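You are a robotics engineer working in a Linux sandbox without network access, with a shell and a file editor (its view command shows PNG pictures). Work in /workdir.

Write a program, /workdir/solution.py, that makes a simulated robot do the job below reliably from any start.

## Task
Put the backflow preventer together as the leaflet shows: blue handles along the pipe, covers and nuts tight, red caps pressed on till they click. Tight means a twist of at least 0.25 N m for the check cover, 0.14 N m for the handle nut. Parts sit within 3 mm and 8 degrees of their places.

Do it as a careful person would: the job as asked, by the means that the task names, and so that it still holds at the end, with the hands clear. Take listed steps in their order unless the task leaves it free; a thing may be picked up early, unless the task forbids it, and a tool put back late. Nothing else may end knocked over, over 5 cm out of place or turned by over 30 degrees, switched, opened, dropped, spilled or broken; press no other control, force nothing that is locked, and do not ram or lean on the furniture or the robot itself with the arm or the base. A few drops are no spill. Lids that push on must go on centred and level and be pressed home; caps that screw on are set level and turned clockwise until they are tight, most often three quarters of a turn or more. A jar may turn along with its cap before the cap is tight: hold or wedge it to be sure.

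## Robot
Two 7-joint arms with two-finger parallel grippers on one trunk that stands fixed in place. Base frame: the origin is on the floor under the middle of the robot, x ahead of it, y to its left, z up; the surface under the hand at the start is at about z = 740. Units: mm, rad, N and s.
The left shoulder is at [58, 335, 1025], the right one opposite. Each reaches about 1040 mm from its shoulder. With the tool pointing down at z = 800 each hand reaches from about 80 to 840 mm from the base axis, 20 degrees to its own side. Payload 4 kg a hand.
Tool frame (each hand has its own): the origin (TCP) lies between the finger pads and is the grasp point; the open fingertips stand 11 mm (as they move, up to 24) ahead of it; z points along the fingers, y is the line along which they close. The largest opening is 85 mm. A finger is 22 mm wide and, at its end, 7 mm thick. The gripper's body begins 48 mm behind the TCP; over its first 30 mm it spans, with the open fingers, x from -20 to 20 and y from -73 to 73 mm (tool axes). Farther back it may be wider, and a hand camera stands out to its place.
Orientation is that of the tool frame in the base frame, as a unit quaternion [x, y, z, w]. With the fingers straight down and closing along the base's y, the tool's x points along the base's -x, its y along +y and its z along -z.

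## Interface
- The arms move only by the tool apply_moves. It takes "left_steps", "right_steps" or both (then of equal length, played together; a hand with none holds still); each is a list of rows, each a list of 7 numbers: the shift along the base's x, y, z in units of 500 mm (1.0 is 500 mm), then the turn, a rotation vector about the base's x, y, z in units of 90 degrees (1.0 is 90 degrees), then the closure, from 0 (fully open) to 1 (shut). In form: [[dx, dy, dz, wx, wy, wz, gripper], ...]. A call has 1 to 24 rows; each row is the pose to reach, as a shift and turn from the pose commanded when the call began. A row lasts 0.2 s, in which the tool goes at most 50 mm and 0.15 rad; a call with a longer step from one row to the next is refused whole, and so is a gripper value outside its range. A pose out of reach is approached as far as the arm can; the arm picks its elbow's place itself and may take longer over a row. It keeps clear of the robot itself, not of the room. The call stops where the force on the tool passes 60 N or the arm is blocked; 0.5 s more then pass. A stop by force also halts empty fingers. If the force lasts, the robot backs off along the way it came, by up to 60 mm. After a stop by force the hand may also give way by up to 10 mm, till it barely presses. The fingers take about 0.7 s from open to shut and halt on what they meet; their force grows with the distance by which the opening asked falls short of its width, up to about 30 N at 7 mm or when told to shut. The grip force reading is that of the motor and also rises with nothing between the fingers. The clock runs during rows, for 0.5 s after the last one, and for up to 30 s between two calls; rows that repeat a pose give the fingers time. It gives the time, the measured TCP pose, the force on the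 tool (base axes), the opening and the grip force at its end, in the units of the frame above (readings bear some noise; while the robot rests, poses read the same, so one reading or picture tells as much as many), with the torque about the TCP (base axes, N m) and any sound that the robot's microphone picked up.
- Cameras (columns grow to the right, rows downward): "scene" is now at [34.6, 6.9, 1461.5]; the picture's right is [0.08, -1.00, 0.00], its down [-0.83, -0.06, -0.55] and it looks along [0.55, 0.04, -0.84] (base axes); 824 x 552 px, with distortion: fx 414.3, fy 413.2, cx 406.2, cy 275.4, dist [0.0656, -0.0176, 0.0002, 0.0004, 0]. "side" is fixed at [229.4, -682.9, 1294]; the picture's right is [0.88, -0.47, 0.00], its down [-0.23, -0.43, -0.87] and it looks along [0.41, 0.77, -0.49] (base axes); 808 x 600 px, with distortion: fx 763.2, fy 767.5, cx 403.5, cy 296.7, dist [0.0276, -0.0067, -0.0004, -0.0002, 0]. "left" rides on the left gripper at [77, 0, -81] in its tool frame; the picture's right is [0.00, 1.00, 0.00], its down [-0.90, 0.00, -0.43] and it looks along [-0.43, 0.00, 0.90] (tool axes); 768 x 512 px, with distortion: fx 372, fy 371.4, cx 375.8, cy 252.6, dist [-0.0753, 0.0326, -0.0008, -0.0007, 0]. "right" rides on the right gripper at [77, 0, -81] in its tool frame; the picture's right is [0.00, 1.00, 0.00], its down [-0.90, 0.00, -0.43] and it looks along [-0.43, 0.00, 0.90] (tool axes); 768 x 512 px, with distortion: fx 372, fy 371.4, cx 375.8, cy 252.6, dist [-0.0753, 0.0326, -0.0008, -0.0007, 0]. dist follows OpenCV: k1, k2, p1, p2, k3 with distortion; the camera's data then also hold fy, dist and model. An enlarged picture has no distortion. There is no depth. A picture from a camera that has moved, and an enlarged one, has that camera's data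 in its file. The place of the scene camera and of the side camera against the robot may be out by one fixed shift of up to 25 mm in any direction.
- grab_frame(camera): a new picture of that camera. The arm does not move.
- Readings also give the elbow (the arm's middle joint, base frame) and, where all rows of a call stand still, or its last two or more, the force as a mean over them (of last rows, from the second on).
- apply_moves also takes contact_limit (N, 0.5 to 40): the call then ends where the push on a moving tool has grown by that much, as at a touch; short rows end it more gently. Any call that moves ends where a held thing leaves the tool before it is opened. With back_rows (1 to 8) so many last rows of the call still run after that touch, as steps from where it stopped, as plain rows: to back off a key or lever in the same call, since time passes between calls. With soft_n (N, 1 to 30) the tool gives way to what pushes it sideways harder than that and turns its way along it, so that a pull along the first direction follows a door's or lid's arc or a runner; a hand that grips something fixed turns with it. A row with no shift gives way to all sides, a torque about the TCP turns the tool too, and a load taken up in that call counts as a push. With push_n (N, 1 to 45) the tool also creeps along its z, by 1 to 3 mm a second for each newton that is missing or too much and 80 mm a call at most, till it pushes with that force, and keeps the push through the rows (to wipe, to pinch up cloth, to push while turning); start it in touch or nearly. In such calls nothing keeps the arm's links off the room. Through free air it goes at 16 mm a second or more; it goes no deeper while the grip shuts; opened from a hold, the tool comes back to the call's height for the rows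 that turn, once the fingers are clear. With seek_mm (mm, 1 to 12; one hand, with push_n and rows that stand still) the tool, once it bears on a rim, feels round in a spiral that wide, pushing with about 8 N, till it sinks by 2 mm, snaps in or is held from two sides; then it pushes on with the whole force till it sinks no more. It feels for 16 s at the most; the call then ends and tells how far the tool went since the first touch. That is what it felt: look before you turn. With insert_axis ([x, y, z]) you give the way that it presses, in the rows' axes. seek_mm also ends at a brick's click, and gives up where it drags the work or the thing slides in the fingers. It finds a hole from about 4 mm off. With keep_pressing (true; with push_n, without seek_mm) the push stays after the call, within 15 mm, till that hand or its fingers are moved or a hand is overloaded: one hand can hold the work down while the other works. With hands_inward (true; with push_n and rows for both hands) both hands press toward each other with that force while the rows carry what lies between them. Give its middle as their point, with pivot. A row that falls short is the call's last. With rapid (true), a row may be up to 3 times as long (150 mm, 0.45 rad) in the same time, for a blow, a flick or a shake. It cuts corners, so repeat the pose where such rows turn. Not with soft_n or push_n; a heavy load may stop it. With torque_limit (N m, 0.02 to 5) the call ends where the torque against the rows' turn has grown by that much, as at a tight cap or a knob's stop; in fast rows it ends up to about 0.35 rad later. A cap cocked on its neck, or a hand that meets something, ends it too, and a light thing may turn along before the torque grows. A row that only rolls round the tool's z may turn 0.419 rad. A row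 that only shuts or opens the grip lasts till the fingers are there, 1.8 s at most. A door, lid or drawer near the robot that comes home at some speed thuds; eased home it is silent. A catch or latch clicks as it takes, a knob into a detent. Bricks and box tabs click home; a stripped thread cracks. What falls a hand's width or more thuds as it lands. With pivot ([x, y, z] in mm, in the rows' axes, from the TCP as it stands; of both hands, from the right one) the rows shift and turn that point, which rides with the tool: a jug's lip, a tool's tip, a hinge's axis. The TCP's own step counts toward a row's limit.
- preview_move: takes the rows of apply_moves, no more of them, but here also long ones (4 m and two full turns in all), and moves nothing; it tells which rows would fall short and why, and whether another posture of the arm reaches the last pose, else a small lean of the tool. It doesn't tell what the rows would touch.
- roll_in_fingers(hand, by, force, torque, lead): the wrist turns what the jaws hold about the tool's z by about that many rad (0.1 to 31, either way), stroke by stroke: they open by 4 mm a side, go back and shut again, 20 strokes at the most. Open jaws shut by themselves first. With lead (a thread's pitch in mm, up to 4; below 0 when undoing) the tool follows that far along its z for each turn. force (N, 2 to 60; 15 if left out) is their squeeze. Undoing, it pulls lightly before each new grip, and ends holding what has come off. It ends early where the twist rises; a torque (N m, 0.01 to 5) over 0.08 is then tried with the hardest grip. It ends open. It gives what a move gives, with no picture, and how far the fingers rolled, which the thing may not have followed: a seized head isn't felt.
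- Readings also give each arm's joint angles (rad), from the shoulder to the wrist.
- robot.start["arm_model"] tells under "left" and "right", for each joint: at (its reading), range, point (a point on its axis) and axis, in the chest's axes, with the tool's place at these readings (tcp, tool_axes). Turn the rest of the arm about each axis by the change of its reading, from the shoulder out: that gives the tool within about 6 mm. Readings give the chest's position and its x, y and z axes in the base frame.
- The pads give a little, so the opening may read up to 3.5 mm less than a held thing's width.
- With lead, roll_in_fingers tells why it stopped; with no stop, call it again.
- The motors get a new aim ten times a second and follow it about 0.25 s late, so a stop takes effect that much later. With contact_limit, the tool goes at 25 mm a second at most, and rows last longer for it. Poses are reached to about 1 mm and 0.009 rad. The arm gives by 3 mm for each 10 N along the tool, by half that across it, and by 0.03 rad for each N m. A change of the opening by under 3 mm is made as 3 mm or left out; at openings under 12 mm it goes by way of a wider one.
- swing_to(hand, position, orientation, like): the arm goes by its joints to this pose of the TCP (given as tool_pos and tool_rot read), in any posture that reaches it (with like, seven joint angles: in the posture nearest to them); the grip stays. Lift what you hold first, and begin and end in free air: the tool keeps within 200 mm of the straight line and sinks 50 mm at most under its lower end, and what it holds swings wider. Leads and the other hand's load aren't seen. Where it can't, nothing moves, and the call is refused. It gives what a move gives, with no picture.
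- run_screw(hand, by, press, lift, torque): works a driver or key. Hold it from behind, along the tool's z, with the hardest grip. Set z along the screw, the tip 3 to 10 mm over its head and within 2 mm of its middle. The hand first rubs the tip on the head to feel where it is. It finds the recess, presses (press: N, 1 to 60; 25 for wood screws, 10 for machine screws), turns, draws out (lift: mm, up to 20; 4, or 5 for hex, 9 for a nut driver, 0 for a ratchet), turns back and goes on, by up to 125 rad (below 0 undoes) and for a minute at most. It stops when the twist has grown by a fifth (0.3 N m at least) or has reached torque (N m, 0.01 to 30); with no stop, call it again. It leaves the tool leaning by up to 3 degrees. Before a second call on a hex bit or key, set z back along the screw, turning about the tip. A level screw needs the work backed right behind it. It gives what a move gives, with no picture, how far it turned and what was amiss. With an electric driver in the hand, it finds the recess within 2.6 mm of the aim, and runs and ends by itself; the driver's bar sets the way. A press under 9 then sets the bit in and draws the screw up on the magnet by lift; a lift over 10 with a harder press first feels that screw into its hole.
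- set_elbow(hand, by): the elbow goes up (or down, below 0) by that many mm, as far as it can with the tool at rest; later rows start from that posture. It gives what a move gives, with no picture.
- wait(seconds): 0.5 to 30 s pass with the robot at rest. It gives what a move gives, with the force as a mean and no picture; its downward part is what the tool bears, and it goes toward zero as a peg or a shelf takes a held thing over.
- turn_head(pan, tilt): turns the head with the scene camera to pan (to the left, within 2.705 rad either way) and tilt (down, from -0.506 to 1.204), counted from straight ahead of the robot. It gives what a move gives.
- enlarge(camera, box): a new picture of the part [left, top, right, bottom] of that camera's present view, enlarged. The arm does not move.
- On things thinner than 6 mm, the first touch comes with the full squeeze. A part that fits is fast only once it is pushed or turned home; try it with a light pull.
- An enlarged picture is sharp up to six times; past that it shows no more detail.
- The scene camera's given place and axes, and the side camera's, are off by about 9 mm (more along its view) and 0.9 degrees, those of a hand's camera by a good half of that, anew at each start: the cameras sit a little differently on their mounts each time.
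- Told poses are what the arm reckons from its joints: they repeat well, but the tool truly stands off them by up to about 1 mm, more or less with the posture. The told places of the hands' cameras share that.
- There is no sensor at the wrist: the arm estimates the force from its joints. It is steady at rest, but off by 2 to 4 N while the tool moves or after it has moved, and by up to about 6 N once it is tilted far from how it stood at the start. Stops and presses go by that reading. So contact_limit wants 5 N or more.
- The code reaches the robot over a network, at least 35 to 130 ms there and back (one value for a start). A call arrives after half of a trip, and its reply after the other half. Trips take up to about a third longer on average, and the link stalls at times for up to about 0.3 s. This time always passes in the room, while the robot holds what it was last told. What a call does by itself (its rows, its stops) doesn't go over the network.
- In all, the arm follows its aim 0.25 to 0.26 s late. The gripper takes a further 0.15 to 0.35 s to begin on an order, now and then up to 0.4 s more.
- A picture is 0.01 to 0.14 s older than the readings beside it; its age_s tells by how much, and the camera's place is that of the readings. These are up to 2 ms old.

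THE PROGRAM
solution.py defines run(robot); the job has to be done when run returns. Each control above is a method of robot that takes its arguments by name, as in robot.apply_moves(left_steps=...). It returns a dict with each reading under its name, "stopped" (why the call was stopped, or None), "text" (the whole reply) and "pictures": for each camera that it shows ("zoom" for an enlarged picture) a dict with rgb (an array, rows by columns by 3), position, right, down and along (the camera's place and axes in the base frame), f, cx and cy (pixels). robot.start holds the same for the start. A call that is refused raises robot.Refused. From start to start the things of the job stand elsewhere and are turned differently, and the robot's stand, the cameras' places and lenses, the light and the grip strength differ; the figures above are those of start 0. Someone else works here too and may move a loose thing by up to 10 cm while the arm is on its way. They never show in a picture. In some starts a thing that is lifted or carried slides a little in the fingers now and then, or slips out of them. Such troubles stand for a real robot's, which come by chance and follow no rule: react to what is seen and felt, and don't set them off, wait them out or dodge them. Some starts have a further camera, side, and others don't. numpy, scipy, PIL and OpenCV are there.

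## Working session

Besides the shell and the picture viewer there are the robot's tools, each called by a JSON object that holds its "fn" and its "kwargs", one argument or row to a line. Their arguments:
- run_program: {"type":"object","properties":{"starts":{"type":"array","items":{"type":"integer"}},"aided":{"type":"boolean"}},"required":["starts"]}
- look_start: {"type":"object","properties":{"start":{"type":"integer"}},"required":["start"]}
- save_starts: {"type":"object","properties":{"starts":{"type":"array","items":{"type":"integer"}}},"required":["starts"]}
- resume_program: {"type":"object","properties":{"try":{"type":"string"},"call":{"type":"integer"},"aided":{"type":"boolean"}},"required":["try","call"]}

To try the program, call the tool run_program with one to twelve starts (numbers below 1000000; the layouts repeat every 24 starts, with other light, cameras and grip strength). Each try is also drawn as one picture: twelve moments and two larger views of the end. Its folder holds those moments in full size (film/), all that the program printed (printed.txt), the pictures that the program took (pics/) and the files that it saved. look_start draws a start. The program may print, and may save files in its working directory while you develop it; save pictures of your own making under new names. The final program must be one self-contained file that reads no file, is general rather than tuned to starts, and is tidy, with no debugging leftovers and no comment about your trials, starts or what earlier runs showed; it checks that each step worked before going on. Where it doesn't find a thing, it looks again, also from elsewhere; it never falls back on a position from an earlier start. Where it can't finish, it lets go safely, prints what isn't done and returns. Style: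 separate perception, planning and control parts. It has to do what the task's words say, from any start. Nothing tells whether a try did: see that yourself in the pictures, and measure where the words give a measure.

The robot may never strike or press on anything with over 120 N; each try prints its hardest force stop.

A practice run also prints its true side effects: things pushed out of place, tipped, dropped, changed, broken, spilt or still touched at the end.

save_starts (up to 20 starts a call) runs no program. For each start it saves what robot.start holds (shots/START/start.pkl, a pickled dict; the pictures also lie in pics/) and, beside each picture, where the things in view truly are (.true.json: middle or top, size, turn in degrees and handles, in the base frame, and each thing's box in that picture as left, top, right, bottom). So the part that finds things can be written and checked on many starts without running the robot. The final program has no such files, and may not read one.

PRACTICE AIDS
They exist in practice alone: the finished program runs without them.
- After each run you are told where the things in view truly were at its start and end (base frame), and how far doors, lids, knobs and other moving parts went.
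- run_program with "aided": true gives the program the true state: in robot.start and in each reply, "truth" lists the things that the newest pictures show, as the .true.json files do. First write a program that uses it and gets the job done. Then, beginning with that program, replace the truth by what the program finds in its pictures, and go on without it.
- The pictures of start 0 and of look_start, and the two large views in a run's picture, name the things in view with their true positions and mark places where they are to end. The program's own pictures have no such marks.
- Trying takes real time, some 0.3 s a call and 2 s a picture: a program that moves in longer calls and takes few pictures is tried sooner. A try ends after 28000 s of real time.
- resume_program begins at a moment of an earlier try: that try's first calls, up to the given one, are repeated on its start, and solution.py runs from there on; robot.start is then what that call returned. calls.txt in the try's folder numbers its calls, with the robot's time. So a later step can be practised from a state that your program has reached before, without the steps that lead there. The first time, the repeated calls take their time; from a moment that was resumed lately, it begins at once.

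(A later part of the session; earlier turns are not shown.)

{"fn": "run_program", "kwargs": {
  "starts": [25,26,29]
}}

```text
start 25: the program ran to its end; ended at 2398 s after 960 calls; force stops 0; side effects: none; picture: runs/023_start25/film.png
truly, at the start (base frame, mm): backflow preventer middle [551.0, 56.0, 785.0], turned -20.0 degrees; check seat middle [396.0, 406.0, 755.0], turned 119.0 degrees; check poppet middle [580.0, 430.0, 772.0], turned -175.0 degrees; check spring middle [394.0, 234.0, 756.0], turned 176.0 degrees; cover gasket middle [621.0, 287.0, 761.0], turned -91.0 degrees; tee handle middle [624.0, 437.0, 754.0], turned -91.0 degrees; check seat middle [545.0, -200.0, 765.0], turned -90.0 degrees; check poppet middle [545.0, -270.0, 776.0], turned -90.0 degrees; check spring middle [335.0, -210.0, 756.0], turned 142.0 degrees; cover gasket middle [615.0, -200.0, 761.0], turned -90.0 degrees; tee handle middle [730.0, -177.0, 755.0], turned 100.0 degrees; check cover middle [622.0, 362.0, 768.0], turned -91.0 degrees; handle nut middle [689.0, 435.0, 760.0], turned -91.0 degrees; test cock cap middle [707.0, 480.0, 757.0], turned -104.0 degrees; check cover middle [615.0, -275.0, 769.0], turned -90.0 degrees; handle nut middle [680.0, -350.0, 761.0], turned -90.0 degrees
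truly, at the end (base frame, mm): backflow preventer middle [531.0, 51.0, 785.0], turned -21.0 degrees; check seat middle [492.0, 66.0, 817.0], turned 67.0 degrees; check poppet middle [492.0, 66.0, 825.0], turned 143.0 degrees; check spring middle [570.0, 35.0, 830.0], turned 167.0 degrees; cover gasket middle [570.0, 35.0, 825.0], turned -111.0 degrees; tee handle middle [650.0, 4.0, 813.0], turned -21.0 degrees; check seat middle [570.0, 35.0, 817.0], turned -26.0 degrees; check poppet middle [570.0, 34.0, 825.0], turned -57.0 degrees; check spring middle [494.0, 67.0, 830.0], turned 144.0 degrees; cover gasket middle [491.0, 66.0, 825.0], turned -51.0 degrees; tee handle middle [411.0, 97.0, 814.0], turned -22.0 degrees; check cover middle [491.0, 66.0, 834.0], turned -136.0 degrees; handle nut middle [650.0, 4.0, 822.0], turned -134.0 degrees; test cock cap middle [436.0, 45.0, 804.0], turned -156.0 degrees; check cover middle [570.0, 35.0, 834.0], turned -57.0 degrees; handle nut middle [411.0, 97.0, 824.0], turned 131.0 degrees
Setback at the seats: the seat has moved
Setback at the seats: the seat is not where it was seen
Setback at the handles: the handle does not go in
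Setback at the nuts: the nut does not sit right
Setback at the nuts: the nut is not in the hand
Setback at the nuts: the nut does not sit right
Setback at the nuts: the nut is not in the hand
Setback at the nuts: the nut is not where it was seen
Setback at the nuts: the nut is not where it was seen
Setback at the nuts: the nut is not where it was seen
Setback at the nuts: the nut is not where it was seen
Setback at the nuts: the nut is not where it was seen
Setback at the nuts: the nut is not where it was seen
Not fitted: 1 nut(s)

start 26: the program ran to its end; ended at 1713 s after 631 calls; force stops 0; side effects: none; picture: runs/023_start26/film.png
truly, at the start (base frame, mm): backflow preventer middle [643.0, 198.0, 785.0], turned 151.0 degrees; check seat middle [483.0, 433.0, 760.0], turned 169.0 degrees; check poppet middle [435.0, 570.0, 750.0], turned 77.0 degrees; check spring middle [575.0, 643.0, 756.0], turned -81.0 degrees; cover gasket middle [613.0, 421.0, 761.0], turned -92.0 degrees; tee handle middle [617.0, 571.0, 754.0], turned -91.0 degrees; check seat middle [534.0, 7.0, 760.0], turned -47.0 degrees; check poppet middle [546.0, -68.0, 772.0], turned 68.0 degrees; check spring middle [430.0, -8.0, 756.0], turned -77.0 degrees; cover gasket middle [615.0, -50.0, 761.0], turned -90.0 degrees; tee handle middle [735.0, -117.0, 755.0], turned -139.0 degrees; check cover middle [615.0, 496.0, 768.0], turned -91.0 degrees; handle nut middle [682.0, 569.0, 760.0], turned -91.0 degrees; test cock cap middle [670.0, 529.0, 757.0], turned 36.0 degrees; check cover middle [648.0, -130.0, 769.0], turned 12.0 degrees; handle nut middle [680.0, -200.0, 761.0], turned -90.0 degrees
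truly, at the end (base frame, mm): backflow preventer middle [535.0, 162.0, 785.0], turned 153.0 degrees; check seat middle [572.0, 142.0, 817.0], turned 84.0 degrees; check poppet middle [573.0, 142.0, 825.0], turned -23.0 degrees; check spring middle [574.0, 141.0, 830.0], turned -166.0 degrees; cover gasket middle [572.0, 143.0, 825.0], turned -152.0 degrees; tee handle middle [648.0, 103.0, 813.0], turned 152.0 degrees; check seat middle [497.0, 181.0, 817.0], turned -39.0 degrees; check poppet middle [497.0, 181.0, 825.0], turned 92.0 degrees; check spring middle [498.0, 181.0, 830.0], turned -76.0 degrees; cover gasket middle [497.0, 181.0, 825.0], turned -46.0 degrees; tee handle middle [421.0, 221.0, 813.0], turned 153.0 degrees; check cover middle [572.0, 142.0, 834.0], turned -164.0 degrees; handle nut middle [648.0, 103.0, 822.0], turned -125.0 degrees; test cock cap middle [629.0, 158.0, 804.0], turned -5.0 degrees; check cover middle [497.0, 181.0, 834.0], turned 10.0 degrees; handle nut middle [421.0, 220.0, 822.0], turned -34.0 degrees
Setback at the caps: the cap has moved
Setback at the caps: the cap is not where it was seen
The backflow preventer is put together.

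start 29: the program ran to its end; ended at 1660 s after 614 calls; force stops 0; side effects: none; picture: runs/023_start29/film.png
truly, at the start (base frame, mm): backflow preventer middle [693.0, 24.0, 785.0], turned -96.0 degrees; check seat middle [423.0, 238.0, 755.0], turned 136.0 degrees; check poppet middle [453.0, 406.0, 763.0], turned 83.0 degrees; check spring middle [515.0, 423.0, 765.0], turned -179.0 degrees; cover gasket middle [587.0, 313.0, 761.0], turned -90.0 degrees; tee handle middle [666.0, 307.0, 754.0], turned -127.0 degrees; check seat middle [545.0, -200.0, 765.0], turned -90.0 degrees; check poppet middle [545.0, -270.0, 776.0], turned -90.0 degrees; check spring middle [488.0, -383.0, 756.0], turned -83.0 degrees; cover gasket middle [615.0, -200.0, 761.0], turned -90.0 degrees; tee handle middle [715.0, -211.0, 755.0], turned 83.0 degrees; check cover middle [586.0, 388.0, 768.0], turned -90.0 degrees; handle nut middle [651.0, 463.0, 760.0], turned -90.0 degrees; test cock cap middle [681.0, 358.0, 757.0], turned -163.0 degrees; check cover middle [615.0, -275.0, 769.0], turned -90.0 degrees; handle nut middle [680.0, -350.0, 761.0], turned -90.0 degrees
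truly, at the end (base frame, mm): backflow preventer middle [640.0, 37.0, 785.0], turned -95.0 degrees; check seat middle [644.0, 79.0, 817.0], turned 131.0 degrees; check poppet middle [644.0, 79.0, 825.0], turned 60.0 degrees; check spring middle [646.0, 78.0, 830.0], turned 153.0 degrees; cover gasket middle [644.0, 79.0, 825.0], turned -83.0 degrees; tee handle middle [651.0, 165.0, 813.0], turned 86.0 degrees; check seat middle [637.0, -5.0, 817.0], turned -79.0 degrees; check poppet middle [638.0, -5.0, 825.0], turned -80.0 degrees; check spring middle [639.0, -5.0, 830.0], turned -55.0 degrees; cover gasket middle [637.0, -5.0, 825.0], turned -65.0 degrees; tee handle middle [630.0, -91.0, 813.0], turned 85.0 degrees; check cover middle [644.0, 79.0, 834.0], turned -120.0 degrees; handle nut middle [651.0, 165.0, 822.0], turned -122.0 degrees; test cock cap middle [608.0, 126.0, 804.0], turned 122.0 degrees; check cover middle [637.0, -5.0, 834.0], turned -77.0 degrees; handle nut middle [630.0, -90.0, 822.0], turned -77.0 degrees
Setback at the handles: the handle does not go in
The backflow preventer is put together.
```

```bash
cd /workdir; cat tmp/ps.txt; ls runs/023_start25; du -sh runs/023_start25; grep -v "^  \." runs/023_start25/say.txt | cut -c1-200 | awk '/===== handle/{f=1} f' | head -120
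```

```text
USER       PID %CPU %MEM    VSZ   RSS TTY      STAT START   TIME COMMAND
               total        used        free      shared  buff/cache   available
Mem:            3984         861        3033          13         314        3123
Swap:              0           0           0
023_start25
023_start26
023_start29
calls.txt
film
film.png
log.pkl
pics
printed.txt
say.txt
solution.py
251M	runs/023_start25
===== handle left (128, 0) [624.63 437.37 755.  ] 1052.8
inspect handle [624.64 436.52 755.74] moved [ 0.01 -0.86  0.75] foot 750.2 tilt 0.0 match 0.66 out 0.67
plan (0, 7, 7) w 17.6 cost 0.7 lean 0 -> (128, 0) cost 0.1 drop 0.0 lean 0
last look match 0.70 all 0.67 [0.07 0.18 0.08]
load handle shift [ 0.52  0.12 -1.14] turn [-0.13  1.9   0.17] match 0.68 0.66
body [-0.33  0.73 -0.77] [0.02 0.07 0.1 ] z 739.66 match 0.63
load handle shift [ 0.18  0.01 -0.32] turn [-0.02 -0.04  0.08] match 0.64 0.65
body [-0.13 -0.05  0.47] [0.04 0.11 0.01] z 740.13 match 0.60
correct [-0.49 -0.2   0.28] [-0.22 -0.11 -0.2 ]
lowered short 23.72 [-0.19 -0.2 ]
load handle shift [ 0.25 -0.01 -0.41] turn [ 0.04  0.55 -0.03] match 0.62 0.64
body [ 0.25 -0.39  0.16] [ 0.02  0.12 -0.09] z 740.29 match 0.61
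correct [-0.06 -0.05  0.24] [ 0.55  0.54 -0.22]
lowered short 3.07 [0.96 0.32]
load handle shift [-0.12 -0.01  0.38] turn [ 0.14  0.66 -0.01] match 0.68 0.68
body [0.13 0.09 0.04] [0.01 0.13 0.01] z 740.32 match 0.60
correct [ 1.06 -0.04  1.15] [ 0.06  0.5  -0.2 ]
lowered short 2.45 [ 0.81 -0.09]
SETBACK handle Setback the handle does not go in
===== handle right (128, 0) [459.95 -80.32 747.87] 1112.8
inspect handle [459.64 -78.71 746.19] moved [-0.31  1.61 -1.69] foot 740.7 tilt 0.1 match 0.60 out 0.81
plan (0, 7, 5) w 17.6 cost 2.4 lean 0 -> (128, 0) cost 0.4 drop 0.0 lean 0
last look match 0.55 all 0.59 [0.06 0.05 0.26]
load handle shift [-0.58  0.09  0.6 ] turn [-0.11 -0.89 -0.17] match 0.51 0.51
body [-0.72  0.68 -0.95] [0.01 0.08 0.24] z 739.37 match 0.49
load handle shift [ 0.12  0.03 -0.49] turn [0.06 0.21 0.12] match 0.52 0.54
body [0.49 0.29 0.91] [ 0.14  0.1  -0.22] z 740.29 match 0.49
correct [ 0.41 -0.27  0.46] [-0.13  0.38  0.  ]
lowered short 0.55 [0.27 0.19]
  at place handle [0.63 0.17 1.68] tilt 1.4 yaw 0 match 0.74 HOME
===== handle right (-128, 0) [ 729.35 -176.08  755.02] 1154.0
inspect handle [ 729.24 -175.68  755.47] moved [-0.11  0.41  0.45] foot 750.0 tilt 0.0 match 0.70 out 0.74
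plan (0, 7, 5) w 17.6 cost 2.4 lean 0 -> (-128, 0) cost 0.6 drop 0.0 lean 0
last look match 0.63 all 0.67 [ 0.07  0.   -0.04]
load handle shift [-0.25  0.11  0.59] turn [-0.11 -0.83 -0.28] match 0.56 0.57
body [-0.19 -0.28 -0.59] [-0.07 -0.01 -0.06] z 739.69 match 0.62
load handle shift [-0.07 -0.   -0.02] turn [0.21 0.   0.08] match 0.54 0.53
body [ 0.05 -0.16  0.22] [-0.12  0.06  0.14] z 739.91 match 0.56
correct [-0.21 -0.25 -0.15] [-0.14  0.04 -0.07]
lowered short 0.65 [-0.05  0.21]
  at place handle [0.32 0.23 1.9 ] tilt 1.3 yaw -0 match 0.75 HOME
===== nut right (-128, 0) [ 680.69 -349.26  762.55] 1188.7
inspect nut [ 679.8  -348.03  762.03] moved [-0.9   1.23 -0.52] foot 758.8 tilt 0.0 match 0.84 out 0.45
plan (0, 3.2, 2) w 13.1 cost 4.5 lean 0 -> (-128, 0) cost 0.0 drop 0.0 lean 0
last look match 0.87 all 0.85 [-0.08 -0.13 -0.19]
load nut shift [-0.12  0.09  0.24] turn [-0.01 -0.42  0.08] match 0.85 0.87
body [ 0.49 -0.06 -0.02] [-0.11  0.04  0.11] z 739.88 match 0.64
load nut shift [-0.06  0.01  0.04] turn [ 0.07 -0.23  0.06] match 0.94 0.94
body [-0.34  0.19  0.3 ] [-0.05  0.16 -0.12] z 740.19 match 0.61
correct [-0.05  0.05  0.82] [-0.12  0.01 -0.08]
lowered short 0.68 [ 0.4  -0.05]
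rolled 15.0 tips 85.76
rolled 27.5 tips 88.16
  at place nut [-0.01 -0.05  2.73] tilt 0.7 yaw -160 match 0.89 no
inspect nut [411.21  97.63 825.26] moved [0.17 0.14 3.07] foot 822.0 tilt 0.6 match 0.83 out 0.50
  at place nut [0.11 0.13 2.98] tilt 0.6 yaw -160 match 0.83 no
  at place nut [0.1  0.16 3.07] tilt 0.6 yaw 20 match 0.83 no
SETBACK nut Setback the nut does not sit right
===== nut left (128, 0) [411.2   97.6  825.16] 1365.6
inspect nut [411.46  97.04 825.18] moved [ 0.27 -0.56  0.02] foot 822.0 tilt 0.0 match 0.86 out 0.47
plan (0, 3.2, 2) w 13.1 cost 7.0 lean 0 -> (128, 0) cost 0.1 drop 0.0 lean 0
last look match 0.84 all 0.81 [-0.11 -0.08 -0.04]
SETBACK nut Missing the nut is not in the hand
survey body [530.    51.13 740.02] -21.275187532119546 0.6161757512283532
stock nut[690. 435. 763.] t16 r0.49; nut[757. 322. 771.] t95 r0.30;
slide [0. 0. 0.]
===== nut left (-128, 0) [689.67 435.42 763.36] 1423.1
inspect nut [689.53 434.76 761.33] moved [-0.14 -0.65 -2.03] foot 758.1 tilt 0.0 match 0.82 out 0.26
plan (0, 3.2, 2) w 13.1 cost 4.1 lean 0 -> (-128, 0) cost 0.0 drop 0.0 lean 0
last look match 0.83 all 0.82 [0.01 0.03 0.06]
load nut shift [0.1  0.09 0.15] turn [ 0.07 -0.11 -0.02] match 0.91 0.92
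body [ 0.26 -1.38  0.04] [-0.08  0.01 -0.43] z 740.06 match 0.66
load nut shift [-0.02  0.02  0.03] turn [0.02 0.01 0.1 ] match 0.86 0.86
body [0.31 0.29 0.54] [ 0.01 -0.09  0.17] z 740.60 match 0.62
correct [-0.19  0.15  0.39] [-0.11  0.14  0.08]
lowered short 1.11 [-0.86 -0.13]
rolled 15.0 tips 89.84
rolled 28.8 tips 89.74
rolled 43.8 tips 89.94
rolled 58.8 tips 91.54
rolled 59.8 tips 93.24
  at place nut [-0.18 -0.08  1.92] tilt 0.4 yaw 32 match 0.83 HOME
SETBACK nut Setback the nut does not sit right
===== nut left (128, 0) [411.32  96.99 824.52] 1748.9
inspect nut [411.49  96.9  824.66] moved [ 0.17 -0.09  0.13] foot 821.4 tilt 0.2 match 0.87 out 0.48
plan (0, 3.2, 3.5) w 15 cost 6.5 lean 0 -> [340. -40. 740.] cost 2.9 drop 0.9 lean 0
last look match 0.78 all 0.79 [-0.05  0.06  0.07]
SETBACK nut Missing the nut is not in the hand
survey body [529.91  50.71 740.03] -21.243317420845347 0.641358320477087
stock nut[355.  90. 744.] t0 r0.57; nut[ 530. -545.  748.] t49 r0.45;
slide [0. 0. 0.]
===== nut left (128, 0) [354.93  89.65 743.98] 1805.3
inspect nut [355.55  88.88 744.41] moved [ 0.62 -0.77  0.44] foot 741.2 tilt 0.0 match 0.81 out 0.58
plan (10, 3.2, 2) w 15 cost 20.5 lean 10 -> [340. -40. 740.] cost 3.6 drop 1.3 lean 10
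last look match 0.88 all 0.84 [ 0.03 -0.   -0.11]
load nut shift [0.12 0.11 0.14] turn [ 0.02 -0.21  0.09] match 0.94 0.94
===== nut left (128, 0) [340.06 -40.45 744.11] 1843.1
inspect nut [340.02 -40.46 744.5 ] moved [-0.05 -0.01  0.4 ] foot 741.3 tilt 0.0 match 0.78 out 0.50
plan (0, 3.2, 2) w 13.1 cost 4.2 lean 0 -> (128, 0) cost 0.1 drop 0.0 lean 0
last look match 0.87 all 0.81 [-0.01 -0.06 -0.12]
load nut shift [-0.03  0.11  0.13] turn [-0.05  0.03  0.14] match 0.92 0.93
body [ 0.75  0.4  -0.23] [ 0.04  0.08 -0.35] z 739.80 match 0.56
load nut shift [-0.13  0.01  0.17] turn [-0.   -0.04 -0.04] match 0.91 0.91
body [-0.25 -0.9   1.03] [ 0.13 -0.01  0.3 ] z 740.83 match 0.57
correct [ 0.17 -0.25  1.64] [ 0.04 -0.01  0.02]
lowered short 0.86 [0.12 0.18]
rolled 15.0 tips 85.81
rolled 27.9 tips 83.71
rolled 37.6 tips 80.71
  at place nut [0.   0.15 0.33] tilt 0.4 yaw 7 match 0.85 HOME
===== nut right (-128, 0) [ 530.42 -545.09  748.26] 2061.3
inspect nut [ 539.92 -546.31  756.71] moved [ 9.5  -1.22  8.45] foot 749.0 tilt 87.2 match 0.14 out 0.03
inspect nut [ 539.21 -546.34  750.93] moved [ 8.79 -1.25  2.67] foot 743.2 tilt 86.7 match 0.13 out 0.03
SETBACK nut Missing the nut is not where it was seen
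survey body [529.72  51.31 740.03] -21.271653722259455 0.6244604455730564
stock nut[750. 285. 758.] t76 r0.31;
slide [0. 0. 0.]
===== nut left (-128, 0) [750.29 285.13 758.19] 2125.2
inspect nut [751.52 288.03 768.15] moved [1.22 2.91 9.96] foot 760.5 tilt 85.0 match 0.24 out 0.34
inspect nut [753.6  286.72 765.42] moved [3.31 1.59 7.23] foot 757.4 tilt 60.0 match 0.21 out 0.20
```

View /workdir/runs/023_start25/film.png

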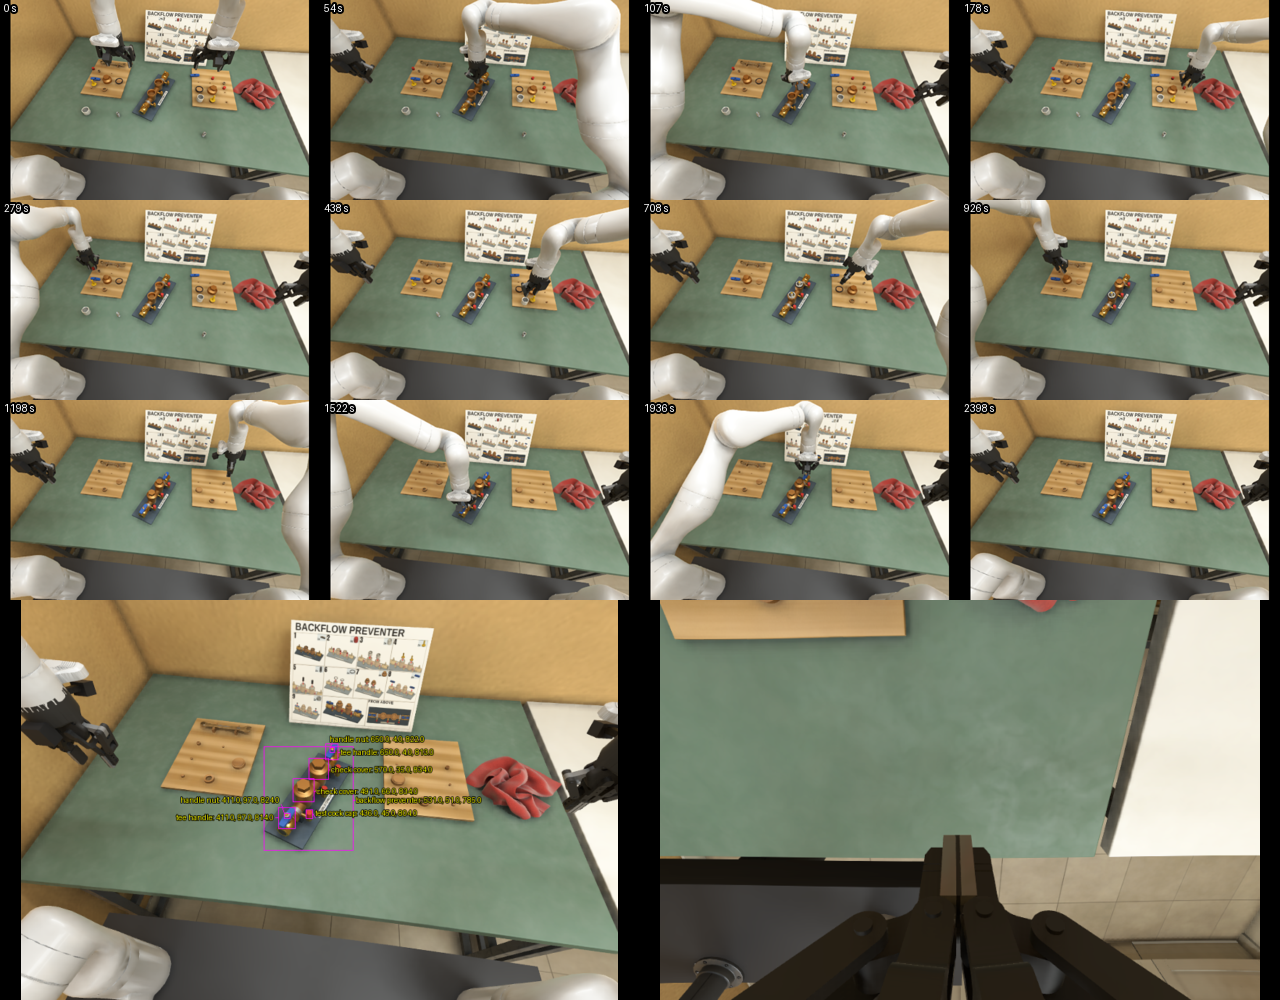

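```bash
cd /workdir && ls -la --time-style=full-iso runs/023_start2*/film.png | cut -c24-; awk '/===== handle left/{f=1} /===== nut left \(128, 0\) \[411.2/{f=0} f' runs/023_start25/say.txt | grep -v "^load\|^body\|^inspect\|^plan\|^last" | grep -v "^  \.[0-9]* [0-9.]*  [a-z]*_s=[0-9]* .*\]$" | cut -c1-300; awk '/===== nut left \(-128, 0\) \[689/{f=1} /===== nut left \(128, 0\) \[411.32/{f=0} f' runs/023_start25/say.txt | grep "roll_\|push\|contact" | cut -c1-300
```

```text
t 1437070 1970-01-01 00:00:00.000000000 +0000 runs/023_start25/film.png
t 1400066 1970-01-01 00:00:00.000000000 +0000 runs/023_start26/film.png
t 1385883 1970-01-01 00:00:00.000000000 +0000 runs/023_start29/film.png
===== handle left (128, 0) [624.63 437.37 755.  ] 1052.8
  .506 1056.7  left_st=16 [627.0, 450.2, 852.5] F[0.5, -1.1, -0.1] T-0.15 o39.5/0.0 q[-0.4, 1.1, 1.7]
  .508 1062.0  left_st=23 [631.9, 443.2, 853.6] F[1.5, 0.2, 0.8] T-0.16 o39.5/0.1 q[0.1, 1.4, -0.4]
  .510 1065.4  left_st=12 [624.5, 436.1, 792.8] F[1.2, -0.4, 1.0] T-0.16 o27.5/0.0 q[0.3, 0.9, -1.1]
  .512 1066.8  left_st=3 [624.2, 437.3, 793.1] F[1.4, -1.0, 1.0] T-0.18 o27.5/0.1 q[0.3, 0.9, -1.1]
  .513 1068.9  contact=6.0 left_st=8 [625.1, 436.2, 775.0] F[0.7, 0.0, -0.5] T0.0 o27.5/0.1 q[0.3, 0.9, -1.1]
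  .514 1070.3  left_st=2 [625.0, 435.9, 774.4] F[0.8, 0.5, -0.6] T0.05 o18.0/26.7 q[0.3, 0.9, -1.1]
  .515 1072.8  contact=15 left_st=10 [625.5, 436.5, 799.9] F[0.0, 0.6, -0.3] T-0.18 o18.0/27.1 q[0.3, 1.0, -1.1]
  .517 1077.1  left_st=18 [649.3, 3.1, 881.5] F[-0.4, -0.9, 0.2] T-0.17 o18.0/26.7 q[-0.1, 1.5, -0.2]
  .519 1078.6  left_st=4 [649.2, 4.6, 857.5] F[0.9, -0.8, 0.7] T-0.01 o18.0/26.5 q[-0.1, 1.4, -0.2]
correct [-0.49 -0.2   0.28] [-0.22 -0.11 -0.2 ]
  .522 1080.0  left_st=3 [648.3, 4.2, 857.8] F[0.4, -0.9, 0.8] T-0.01 o18.0/26.2 q[-0.1, 1.4, -0.1]
  .523 1081.8  contact=6.0 left_st=16 [648.5, 4.2, 854.3] F[-0.2, -0.1, 0.9] T-0.07 o18.0/26.3 q[-0.1, 1.4, -0.1] stopped in row 6 (left hand): TOUCH
lowered short 23.72 [-0.19 -0.2 ]
  .524 1082.9  left_st=3 [648.9, 3.9, 857.3] F[-0.5, -0.1, -1.0] T-0.14 o18.0/26.2 q[-0.1, 1.4, -0.2]
correct [-0.06 -0.05  0.24] [ 0.55  0.54 -0.22]
  .527 1084.3  left_st=3 [648.6, 3.9, 858.0] F[1.1, -0.1, -0.5] T-0.1 o18.0/25.9 q[-0.1, 1.5, -0.2]
  .528 1088.2  contact=6.0 left_st=16 [649.6, 3.8, 833.4] F[1.1, 0.2, 1.2] T-0.14 o18.0/26.3 q[-0.1, 1.4, -0.2] stopped in row 16 (left hand): TOUCH
lowered short 3.07 [0.96 0.32]
  .529 1091.5  push_n=6 insert_=[0, 0, -1] pivot=[0.97, -0.36, -22.24] left_st=14 [650.0, 3.3, 833.0] F[-1.2, 1.0, 5.5] T-0.15 o18.0/26.6 q[-0.1, 1.4, -0.1]
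  .530 1092.9  left_st=4 [649.3, 4.2, 853.7] F[2.8, -1.1, 0.9] T-0.14 o18.0/26.6 q[-0.1, 1.5, -0.2]
  .531 1094.0  left_st=3 [648.3, 3.9, 856.8] F[0.1, -0.4, -0.7] T-0.15 o18.0/26.4 q[-0.1, 1.5, -0.2]
correct [ 1.06 -0.04  1.15] [ 0.06  0.5  -0.2 ]
  .534 1095.5  left_st=3 [649.0, 4.3, 858.0] F[0.8, -0.2, -0.4] T-0.21 o18.0/27.0 q[-0.1, 1.5, -0.1]
  .535 1099.4  contact=6.0 left_st=16 [649.9, 3.6, 833.2] F[0.9, 0.5, 0.8] T-0.08 o18.0/25.8 q[-0.1, 1.4, -0.1] stopped in row 16 (left hand): TOUCH
lowered short 2.45 [ 0.81 -0.09]
  .536 1102.8  push_n=6 insert_=[0, 0, -1] pivot=[0.52, -0.39, -22.62] left_st=14 [650.3, 3.3, 832.9] F[0.2, -0.2, 5.8] T-0.17 o18.0/26.4 q[-0.1, 1.4, -0.1]
SETBACK handle Setback the handle does not go in
  .537 1106.0  left_st=13 [459.7, -79.4, 776.4] F[1.4, -0.4, -0.1] T0.02 o18.0/26.4 q[-0.2, 1.0, 0.1]
  .538 1107.2  left_st=3 [459.6, -79.3, 780.4] F[-0.6, 0.2, 0.8] T-0.17 o18.0/26.2 q[-0.2, 1.0, 0.1]
  .539 1109.5  contact=6.0 left_st=9 [459.8, -79.9, 765.0] F[0.4, -0.3, 0.5] T-0.11 o18.0/26.7 q[-0.2, 1.0, 0.1]
  .540 1111.1  left_st=2 [459.8, -79.8, 765.0] F[0.4, -0.4, -0.1] T-0.11 o25.5/0.0 q[-0.2, 1.0, 0.1]
  .541 1112.8  left_st=6 [460.4, -80.6, 795.2] F[0.9, -0.6, 0.3] T-0.19 o25.5/0.1 q[-0.2, 1.0, 0.1]
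===== handle right (128, 0) [459.95 -80.32 747.87] 1112.8
  .542 1117.7  left_st=21 [400.0, 469.9, 1000.2] F[-0.5, -1.5, -0.6] T-0.17 o25.5/0.0 q[0.2, 1.1, 0.4]
  .550 1133.2  contact=6.0 right_s=7 [459.8, -78.7, 767.0] F[-1.2, -1.4, 2.8] T-0.05 o27.5/0.0 q[-0.5, 0.7, 1.1]
  .552 1137.3  contact=15 right_s=10 [460.5, -79.0, 792.0] F[-1.3, -0.7, 0.0] T-0.14 o18.0/26.0 q[-0.5, 0.8, 1.1]
correct [ 0.41 -0.27  0.46] [-0.13  0.38  0.  ]
  .560 1149.2  contact=6.0 right_s=16 [650.0, 4.9, 834.9] F[-2.0, -1.6, 4.9] T0.04 o18.0/26.2 q[0.1, 1.3, -0.9]
lowered short 0.55 [0.27 0.19]
  at place handle [0.63 0.17 1.68] tilt 1.4 yaw 0 match 0.74 HOME
===== handle right (-128, 0) [ 729.35 -176.08  755.02] 1154.0
  .573 1168.8  contact=6.0 right_s=7 [729.1, -175.7, 776.5] F[-0.4, 0.4, 1.4] T-0.1 o27.5/0.0 q[-0.3, 1.3, 1.4]
  .575 1172.7  contact=15 right_s=10 [729.8, -175.3, 801.1] F[-0.8, 0.4, 1.0] T-0.2 o18.0/27.7 q[-0.3, 1.3, 1.4]
correct [-0.21 -0.25 -0.15] [-0.14  0.04 -0.07]
  .583 1184.2  contact=6.0 right_s=16 [411.0, 97.6, 835.3] F[-1.2, 0.6, 2.8] T-0.14 o18.0/28.0 q[0.2, 1.0, -1.2] stopped in row 16 (right hand): TOUCH
lowered short 0.65 [-0.05  0.21]
  at place handle [0.32 0.23 1.9 ] tilt 1.3 yaw -0 match 0.75 HOME
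===== nut right (-128, 0) [ 680.69 -349.26  762.55] 1188.7
  .596 1208.0  contact=6.0 right_s=6 [680.3, -348.2, 783.5] F[-0.6, -0.8, 2.9] T-0.07 o23.5/0.1 q[0.3, 1.1, -0.8]
  .598 1211.9  contact=15 right_s=10 [680.3, -348.2, 809.2] F[-1.6, -0.6, 0.8] T-0.11 o12.8/23.4 q[0.3, 1.1, -0.8]
correct [-0.05  0.05  0.82] [-0.12  0.01 -0.08]
  .606 1221.6  contact=6.0 right_s=7 [411.4, 97.4, 852.4] F[-0.7, -1.3, 5.6] T-0.08 o12.8/23.5 q[-0.2, 1.0, -0.0]
lowered short 0.68 [ 0.4  -0.05]
  .607 1223.4  push_n=6 insert_=[0, 0, -1] right_s=6 [411.4, 97.4, 852.4] F[-0.7, -1.2, 5.6] T-0.08 o12.8/23.4 q[-0.2, 1.0, -0.0]
  .608 1285.1 roll_ hand=right by=15.0 force=25 torque=0.26 lead=1.5 [411.4, 97.0, 850.2] F[-0.3, -0.6, 0.0] T-0.07 o21.2/0.1 q[0.4, 1.0, -2.1] fingers rolled: 14.992 strokes: 6
rolled 15.0 tips 85.76
  .609 1355.4 roll_ hand=right by=15.0 force=25 torque=0.26 lead=1.5 [411.8, 98.0, 852.6] F[-1.8, 0.3, 2.8] T-0.12 o0.0/26.9 q[0.2, 1.0, -1.3] fingers rolled: 12.497 strokes: 5 stopped: the grip shut on nothing
rolled 27.5 tips 88.16
  at place nut [-0.01 -0.05  2.73] tilt 0.7 yaw -160 match 0.89 no
  at place nut [0.11 0.13 2.98] tilt 0.6 yaw -160 match 0.83 no
  at place nut [0.1  0.16 3.07] tilt 0.6 yaw 20 match 0.83 no
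SETBACK nut Setback the nut does not sit right
  .664 1445.3  contact=6.0 left_st=6 [689.1, 434.9, 783.3] F[-0.1, 0.4, 0.8] T-0.06 o22.8/0.0 q[-0.1, 1.1, 0.2]
  .666 1449.2  contact=15 left_st=10 [689.7, 434.4, 808.5] F[-0.4, -1.0, -0.4] T-0.22 o12.8/20.9 q[-0.1, 1.1, 0.2]
  .674 1458.2  contact=6.0 left_st=6 [410.2, 97.6, 853.6] F[0.3, -0.1, 1.6] T-0.17 o12.8/21.5 q[-0.2, 0.8, -0.1] stopped in row 6 (left hand): TOUCH
  .675 1459.9  push_n=6 insert_=[0, 0, -1] left_st=6 [410.3, 97.5, 853.6] F[-0.6, 0.6, 5.6] T-0.19 o12.8/21.4 q[-0.2, 0.8, -0.1]
  .676 1521.6 roll_ hand=left by=15.0 force=25 torque=0.26 lead=1.5 [411.3, 96.8, 854.7] F[0.5, -0.1, -0.1] T-0.07 o21.2/0.1 q[-0.9, 0.9, 1.9] fingers rolled: 14.992 strokes: 6
  .677 1582.0 roll_ hand=left by=15.0 force=25 torque=0.26 lead=1.5 [410.7, 97.7, 854.6] F[0.0, -0.6, 0.6] T-0.2 o21.2/0.1 q[-1.1, 1.0, 2.9] fingers rolled: 13.788 strokes: 5
  .678 1653.0 roll_ hand=left by=15.0 force=25 torque=0.26 lead=1.5 [410.2, 97.7, 854.8] F[0.7, 0.3, 0.1] T-0.29 o21.2/0.1 q[-1.0, 0.9, 2.3] fingers rolled: 14.992 strokes: 6
  .679 1724.2 roll_ hand=left by=15.0 force=25 torque=0.26 lead=1.5 [410.1, 97.3, 856.4] F[0.6, -0.9, 0.7] T-0.13 o21.2/0.0 q[-0.8, 0.9, 1.7] fingers rolled: 14.992 strokes: 6
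  .680 1742.3 roll_ hand=left by=15.0 force=25 torque=0.26 lead=1.5 [412.7, 97.0, 858.1] F[0.1, -0.2, 0.2] T-0.13 o0.0/26.9 q[-0.2, 0.7, 0.1] fingers rolled: 1.047 strokes: 1 stopped: the grip shut on nothing
```

```bash
cd /workdir && for s in 26 29; do grep "=====\|lowered\|rolled [0-9]\|at place\|SETBACK\|pressed\|cap top" runs/023_start$s/say.txt | grep -v "^  \." | sed 's/=====/\n=/; s/lowered short/ls/; s/at place [a-z]*//; s/match//; s/  */ /g' | tr '\n' ' ' | sed 's/ = /\n/g' | cut -c1-420; echo; done
```

```text
cap left (-86, -40) [669.49 528.25 757. ] 167.1 ls 0.60 [-0.9 -0.06] cap top 72.62 [] cap top 71.52 ['heard: snap']  [-0.07 -0.34 0.96] tilt 0.4 yaw 164 0.79 HOME 
cap right (86, -40) [ 717.17 -218.79 758.62] 232.1 SETBACK cap Setback the cap has moved 
cap right (86, -40) [ 717.58 -218.63 757.54] 254.4 SETBACK cap Missing the cap is not where it was seen 
cap left (0, -40) [715.15 -13.73 755.21] 309.3 ls 0.16 [-0.22 -0.17] cap top 71.76 ['heard: snap']  [ 0.01 -0.09 1.04] tilt 0.2 yaw -134 0.81 HOME 
cap right (86, -40) [ 779.21 -143.73 757.03] 374.0 ls 0.40 [ 0.04 -0.23] cap top 71.34 ['heard: snap']  [-0.18 0.15 0.78] tilt 0.4 yaw -118 0.80 HOME 
seat left (-42, 0) [482.31 433.06 760.27] 427.7 ls 0.09 [-0.18 0.07]  [-0.09 0.17 0.2 ] tilt 0.3 yaw 119 0.80 HOME 
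seat left (42, 0) [534.47 6.38 759.35] 482.0 ls 0.23 [ 0.48 -0.38]  [0.03 0.24 0.43] tilt 0.2 yaw 120 0.79 HOME 
poppet left (-42, 0) [438.24 561.29 773.17] 528.3 ls 20.03 [-0.09 0.42] ls 0.29 [0.5 0.13]  [-0.09 -0.04 0.18] tilt 0.5 yaw 59 0.87 HOME 
poppet right (42, 0) [546.38 -68.3 771.28] 585.4 ls 0.56 [ 0.08 -0.54]  [-0.19 -0.48 0.58] tilt 0.2 yaw -134 0.67 HOME 
spring right (42, 0) [430.63 -8.68 754.89] 630.9 ls 0.40 [ 0.72 -0.42]  [ 0.68 -0.88 -1.7 ] tilt 0.1 yaw -153 0.61 HOME 
spring left (-42, 0) [574.64 641.01 758.32] 678.1 ls -0.53 [-0.29 -0.6 ]  [-0.73 -0.72 -2.17] tilt 2.0 yaw 139 0.52 HOME 
gasket left (-42, 0) [611.64 421.49 759.58] 733.7 ls -0.22 [-0.27 -0.18]  [ 0.19 -0. 0.74] tilt 0.5 yaw 150 0.60 HOME  [-0.36 -0.49 0.89] tilt 0.4 yaw 150 0.70 HOME  [-0.46 -0.58 1.02] tilt 0.0 yaw -153 0.68 HOME 
gasket right (42, 0) [614.76 -50.93 760.43] 782.3 ls 0.04 [-0.12 0.12]  [-0.55 0.44 0.31] tilt 0.3 yaw -120 0.70 HOME  [0.39 0.05 1.66] tilt 2.0 yaw -120 0.61 HOME  [0.45 0.23 1.3 ] tilt 0.0 yaw -151 0.67 HOME 
cover left (-42, 0) [613.38 496.26 767.1 ] 832.5 ls 1.90 [-0.33 -0.22] rolled 15.0 tips 102.67 rolled 19.2 tips 102.57  [-0.12 0.02 -0.13] tilt 0.2 yaw -137 0.73 HOME 
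cover right (42, 0) [ 648.04 -130.78 767.29] 979.7 ls 5.50 [-0.1 -0.8] ls 5.49 [ 0.37 -1.23] ls 0.25 [ 0.96 -0.86] rolled 15.0 tips 110.06 rolled 18.7 tips 109.36  [ 0.17 0.16 -0.3 ] tilt 0.3 yaw -83 0.74 HOME 
handle left (-128, 0) [615.02 570.74 754.59] 1161.1 ls 1.33 [-0.79 -0.13]  [-0.41 0. 1.02] tilt 1.5 yaw 180 0.73 HOME 
handle right (128, 0) [ 734.96 -118.21 753.72] 1201.7 ls 0.86 [-0.62 -0.43]  [-0.59 -0.34 1.52] tilt 0.6 yaw -180 0.75 HOME 
nut right (128, 0) [ 680.48 -201.15 763.33] 1243.9 ls 0.79 [-0.34 -0.11] rolled 15.0 tips 86.10 rolled 28.3 tips 83.80 rolled 37.0 tips 81.80 rolled 37.0 tips 81.60  [-0.09 0.09 0.13] tilt 0.1 yaw -7 0.89 HOME 
nut left (-128, 0) [680.4 570.31 759.4 ] 1481.3 ls 0.07 [-0.82 -0.04] rolled 15.0 tips 85.06 rolled 30.0 tips 82.16 rolled 37.7 tips 80.56  [-0.37 -0.06 -0.15] tilt 0.6 yaw -98 0.90 HOME 


cap left (-86, -40) [682.67 358.09 753.94] 168.6 ls 7.09 [0.35 0.14] ls 1.16 [-0.04 0.6 ] cap top 72.65 ['heard: snap']  [ 0.04 -0.18 0.36] tilt 0.6 yaw 15 0.75 HOME 
cap right (0, -40) [ 747.73 -341.7 757.26] 239.9 ls 0.71 [-0.64 0.15] cap top 72.22 ['heard: snap']  [-0.09 -0.17 0.46] tilt 0.3 yaw 136 0.74 HOME 
cap right (86, -40) [ 766.51 -202.27 757.95] 293.9 ls 6.98 [0.03 0.54] ls -0.02 [-0.18 -0.22] cap top 73.44 [] cap top 72.44 ['heard: snap']  [ 0.28 -0.19 0.56] tilt 0.4 yaw 107 0.75 HOME 
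seat left (-42, 0) [422.53 237.9 752.76] 348.1 ls 1.84 [-0.09 0.33]  [-0.16 0.16 0.51] tilt 0.2 yaw 90 0.80 HOME 
seat right (42, 0) [ 545.99 -201.45 765.33] 390.6 ls 0.74 [-0.22 0.19]  [0.2 0.09 0.55] tilt 0.3 yaw 105 0.80 HOME 
poppet left (-42, 0) [454.4 407.29 760.94] 433.4 ls 0.45 [1.05 0.73]  [ 0.77 -0.05 1.91] tilt 1.5 yaw 74 0.65 HOME 
poppet right (42, 0) [ 548.31 -271.56 776.64] 476.4 ls 0.05 [-0.19 0.36]  [-0.32 0.47 0.36] tilt 0.3 yaw 105 0.68 HOME 
spring right (42, 0) [ 490.08 -383.08 759.96] 519.1 ls 0.75 [0.19 0.47]  [0.4 0.56 0.36] tilt 1.1 yaw 120 0.70 HOME 
spring left (-42, 0) [517.24 425.27 762.03] 568.6 ls -0.02 [ 0.14 -0.1 ]  [ 0.18 0.38 -0.66] tilt 0.2 yaw 74 0.68 HOME 
gasket left (-42, 0) [587.04 312.69 756.76] 612.4 ls 1.84 [0.27 0.12]  [-0.5 0.07 0.95] tilt 0.4 yaw 90 0.66 HOME  [ 0.63 -0.12 1.44] tilt 0.5 yaw 91 0.64 HOME  [ 0.75 -0.14 1.52] tilt 0.5 yaw 95 0.63 HOME 
gasket right (42, 0) [ 616.74 -201.89 761.73] 659.6 ls 1.72 [-0.55 0.63]  [-0.51 -0.38 0.87] tilt 0.5 yaw 119 0.64 HOME  [-0.06 -0.11 0.95] tilt 1.8 yaw 122 0.60 HOME  [ 0.06 -0.24 0.61] tilt 0.0 yaw 92 0.65 HOME 
cover left (-42, 0) [588.26 388.87 765.69] 712.2 ls 0.01 [-0.07 -0.24] rolled 15.0 tips 103.38 rolled 18.8 tips 102.58  [0.21 0.16 0.07] tilt 0.4 yaw 94 0.75 HOME 
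cover right (42, 0) [ 618.22 -276.03 770.09] 863.4 ls 6.67 [-0.14 0.63] ls 5.55 [-0.15 0.51] rolled 15.0 tips 103.65 rolled 18.7 tips 102.65  [-0.02 -0.11 -0.19] tilt 0.3 yaw -162 0.78 HOME 
handle left (-128, 0) [666.41 307.32 752.16] 1033.7 ls 1.78 [ 0.25 -0.19]  [ 0.13 -0.27 0.94] tilt 0.6 yaw -0 0.71 HOME 
handle right (128, 0) [ 716.73 -211.66 755.53] 1076.0 ls 2.46 [-0.66 0.35] ls 2.25 [-0.88 0.16] ls 2.33 [-0.47 -0.21] SETBACK handle Setback the handle does not go in 
handle right (128, 0) [460.18 -79.99 746.46] 1151.7 ls 2.46 [-0.68 0.05] ls 2.27 [-0.73 0.33]  [-0.23 0.24 1.32] tilt 0.2 yaw -180 0.70 HOME 
nut left (-128, 0) [652.45 465.24 763.44] 1203.8 ls 0.84 [ 0.3 -0.09] rolled 15.0 tips 84.94 rolled 28.3 tips 81.44 rolled 37.7 tips 80.24  [ 0.12 -0.19 0.67] tilt 0.3 yaw 153 0.87 HOME 
nut right (128, 0) [ 681.89 -351.48 762.61] 1429.9 ls 0.76 [-0.19 -0.23] rolled 15.0 tips 85.58 rolled 28.3 tips 83.58 rolled 37.7 tips 83.18  [-0.19 -0.1 0.54] tilt 0.5 yaw -162 0.85 HOME 
```

```bash
cd /workdir && for s in 26 29; do awk '/===== cover right/{f=1} /===== handle/{f=0} f' runs/023_start$s/say.txt | grep -v "^  \.[0-9]* [0-9.]*  [a-z]*_s[t]*=[0-9]* .*\]$" | cut -c1-420 | sed -n '5,40p'; done
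```

```text
  .498 1002.8  contact=6.0 right_s=7 [647.9, -131.0, 799.8] F[-0.1, -0.3, 0.5] T0.2 o40.5/0.0 q[-0.2, 1.1, 0.3]
  .500 1006.8  contact=15 right_s=10 [648.9, -130.9, 825.3] F[-3.0, -1.1, -2.0] T-0.08 o32.0/23.8 q[-0.2, 1.1, 0.3]
load cover shift [-0.27  0.19 -0.08] turn [-0.33 -0.1  -0.37] match 0.73 0.71
body [ 1.25 -0.39 -0.07] [-0.04  0.05  0.01] z 739.95 match 0.63
load cover shift [ 0.13 -0.24  6.05] turn [0.52 0.53 0.04] match 0.79 0.81
body [ 0.28 -0.22  0.09] [-0.17 -0.12  0.05] z 740.05 match 0.65
correct [ 0.91 -0.32  5.67] [ 0.02 -0.05  0.02]
load cover shift [-0.1  -0.01  0.18] turn [0.06 0.04 0.07] match 0.80 0.80
body [ 0.12 -0.05 -0.16] [-0.15 -0.13 -0.  ] z 739.89 match 0.65
correct [-0.21 -0.4   0.7 ] [ 0.02 -0.07  0.03]
  .511 1018.6  contact=6.0 right_s=18 [499.1, 180.9, 881.4] F[-2.5, -1.6, -1.9] T0.16 o32.0/24.3 q[-0.2, 1.4, -0.1] stopped in row 17 (right hand): TOUCH
lowered short 5.50 [-0.1 -0.8]
load cover shift [-0.03 -0.09 -0.02] turn [ 0.16 -0.06  0.1 ] match 0.78 0.78
body [ 0.07 -0.05  0.33] [-0.14 -0.12 -0.07] z 740.22 match 0.65
correct [0.24 0.9  0.4 ] [ 0.13 -0.04 -0.15]
  .516 1025.6  contact=6.0 right_s=17 [499.1, 182.2, 881.7] F[-2.2, 0.0, -2.3] T0.11 o32.0/24.3 q[-0.2, 1.4, -0.1] stopped in row 17 (right hand): TOUCH
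lowered short 5.49 [ 0.37 -1.23]
  .517 1042.8  push_n=9 insert_=[0, 0, -1] seek_mm=3 right_s=6 [496.7, 182.2, 881.0] F[0.7, -7.9, 6.6] T0.12 o32.0/24.8 q[-0.2, 1.4, -0.1] the right tool went since the first touch: [-2.5, -0.4, -0.5]
load cover shift [ 1.18 -0.92 -0.09] turn [1.37 1.75 0.02] match 0.78 0.79
body [-0.12  0.26 -0.29] [-0.1  -0.07 -0.05] z 739.94 match 0.66
correct [-0.5  -0.54 -0.46] [-0.11  0.11 -0.02]
  .523 1051.5  contact=6.0 right_s=18 [498.2, 181.2, 876.1] F[-2.6, 1.0, 1.1] T0.12 o32.0/24.3 q[-0.2, 1.4, -0.1]
lowered short 0.25 [ 0.96 -0.86]
  .524 1053.3  push_n=6 insert_=[0, 0, -1] right_s=6 [498.2, 181.1, 876.1] F[-3.1, 1.6, 3.5] T0.12 o32.0/24.1 q[-0.2, 1.4, -0.1]
  .525 1118.9 roll_ hand=right by=15.0 force=25 torque=0.42 lead=1.9 [498.1, 181.1, 873.4] F[-0.8, -2.0, -2.8] T0.03 o48.3/0.0 q[0.3, 1.5, -2.4] fingers rolled: 14.992 strokes: 6
rolled 15.0 tips 110.06
  .526 1158.1 roll_ hand=right by=15.0 force=25 torque=0.42 lead=1.9 [498.4, 180.6, 872.7] F[-1.5, -0.3, 0.6] T0.01 o48.8/0.0 q[-0.1, 1.4, -0.2] fingers rolled: 3.718 strokes: 4 stopped: the twist at the wrist rose to the torque asked for
rolled 18.7 tips 109.36
  at place cover [ 0.17  0.16 -0.3 ] tilt 0.3 yaw -83 match 0.74 HOME
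  .442 885.5  contact=6.0 right_s=8 [615.5, -276.1, 799.1] F[1.0, -0.4, -1.3] T0.09 o40.0/0.0 q[-0.3, 0.9, -0.3]
  .444 889.5  contact=15 right_s=10 [615.3, -275.8, 824.1] F[1.2, -1.5, -3.5] T-0.23 o32.0/34.6 q[-0.3, 1.0, -0.3]
load cover shift [-0.07  0.01 -0.19] turn [ 0.15  0.46 -0.24] match 0.68 0.69
body [ 0.09 -1.13 -0.68] [-0.06 -0.04  0.84] z 738.93 match 0.70
load cover shift [ 0.1   0.01 -0.08] turn [-0.05  0.08 -0.26] match 0.80 0.80
body [ 0.19 -0.23  0.38] [-0.02  0.02 -0.07] z 739.31 match 0.68
correct [ 0.25 -0.39  0.23] [ 0.17 -0.08  0.16]
  .452 899.3  contact=6.0 right_s=17 [638.8, -5.7, 875.5] F[-0.5, -3.9, -3.1] T-0.35 o32.0/35.1 q[-0.4, 1.4, -0.2] stopped in row 16 (right hand): TOUCH
lowered short 6.67 [-0.14  0.63]
load cover shift [ 0.04 -0.02 -0.01] turn [ 0.01  0.04 -0.05] match 0.80 0.80
body [-0.27  0.36  0.04] [-0.06  0.06  0.01] z 739.35 match 0.68
correct [-0.13  0.65  0.35] [-0.02  0.11  0.  ]
  .457 906.3  contact=6.0 right_s=17 [638.2, -5.4, 874.4] F[-0.6, -2.4, -1.8] T-0.03 o32.0/34.7 q[-0.4, 1.4, -0.2] stopped in row 16 (right hand): TOUCH
lowered short 5.55 [-0.15  0.51]
  .458 923.9  push_n=9 insert_=[0, 0, -1] seek_mm=3 right_s=6 [637.8, -5.2, 868.3] F[-0.8, -3.6, 3.9] T-0.18 o32.0/34.7 q[-0.4, 1.4, -0.2] the right tool went since the first touch: [-0.2, 0.0, -0.4]
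  .459 925.7  push_n=6 insert_=[0, 0, -1] right_s=6 [637.8, -5.2, 868.3] F[-0.5, -1.2, 3.5] T-0.07 o32.0/34.6 q[-0.4, 1.4, -0.2]
  .460 992.4 roll_ hand=right by=15.0 force=25 torque=0.42 lead=1.9 [637.0, -5.6, 866.4] F[1.0, -1.4, -0.7] T-0.22 o48.9/0.1 q[0.3, 1.4, -2.4] fingers rolled: 14.992 strokes: 6
rolled 15.0 tips 103.65
  .461 1030.6 roll_ hand=right by=15.0 force=25 torque=0.42 lead=1.9 [637.3, -5.4, 865.4] F[-1.4, -2.3, 0.4] T-0.05 o48.9/0.1 q[-0.1, 1.4, -0.3] fingers rolled: 3.718 strokes: 4 stopped: the twist at the wrist rose to the torque asked for
rolled 18.7 tips 102.65
  at place cover [-0.02 -0.11 -0.19] tilt 0.3 yaw -162 match 0.78 HOME
```

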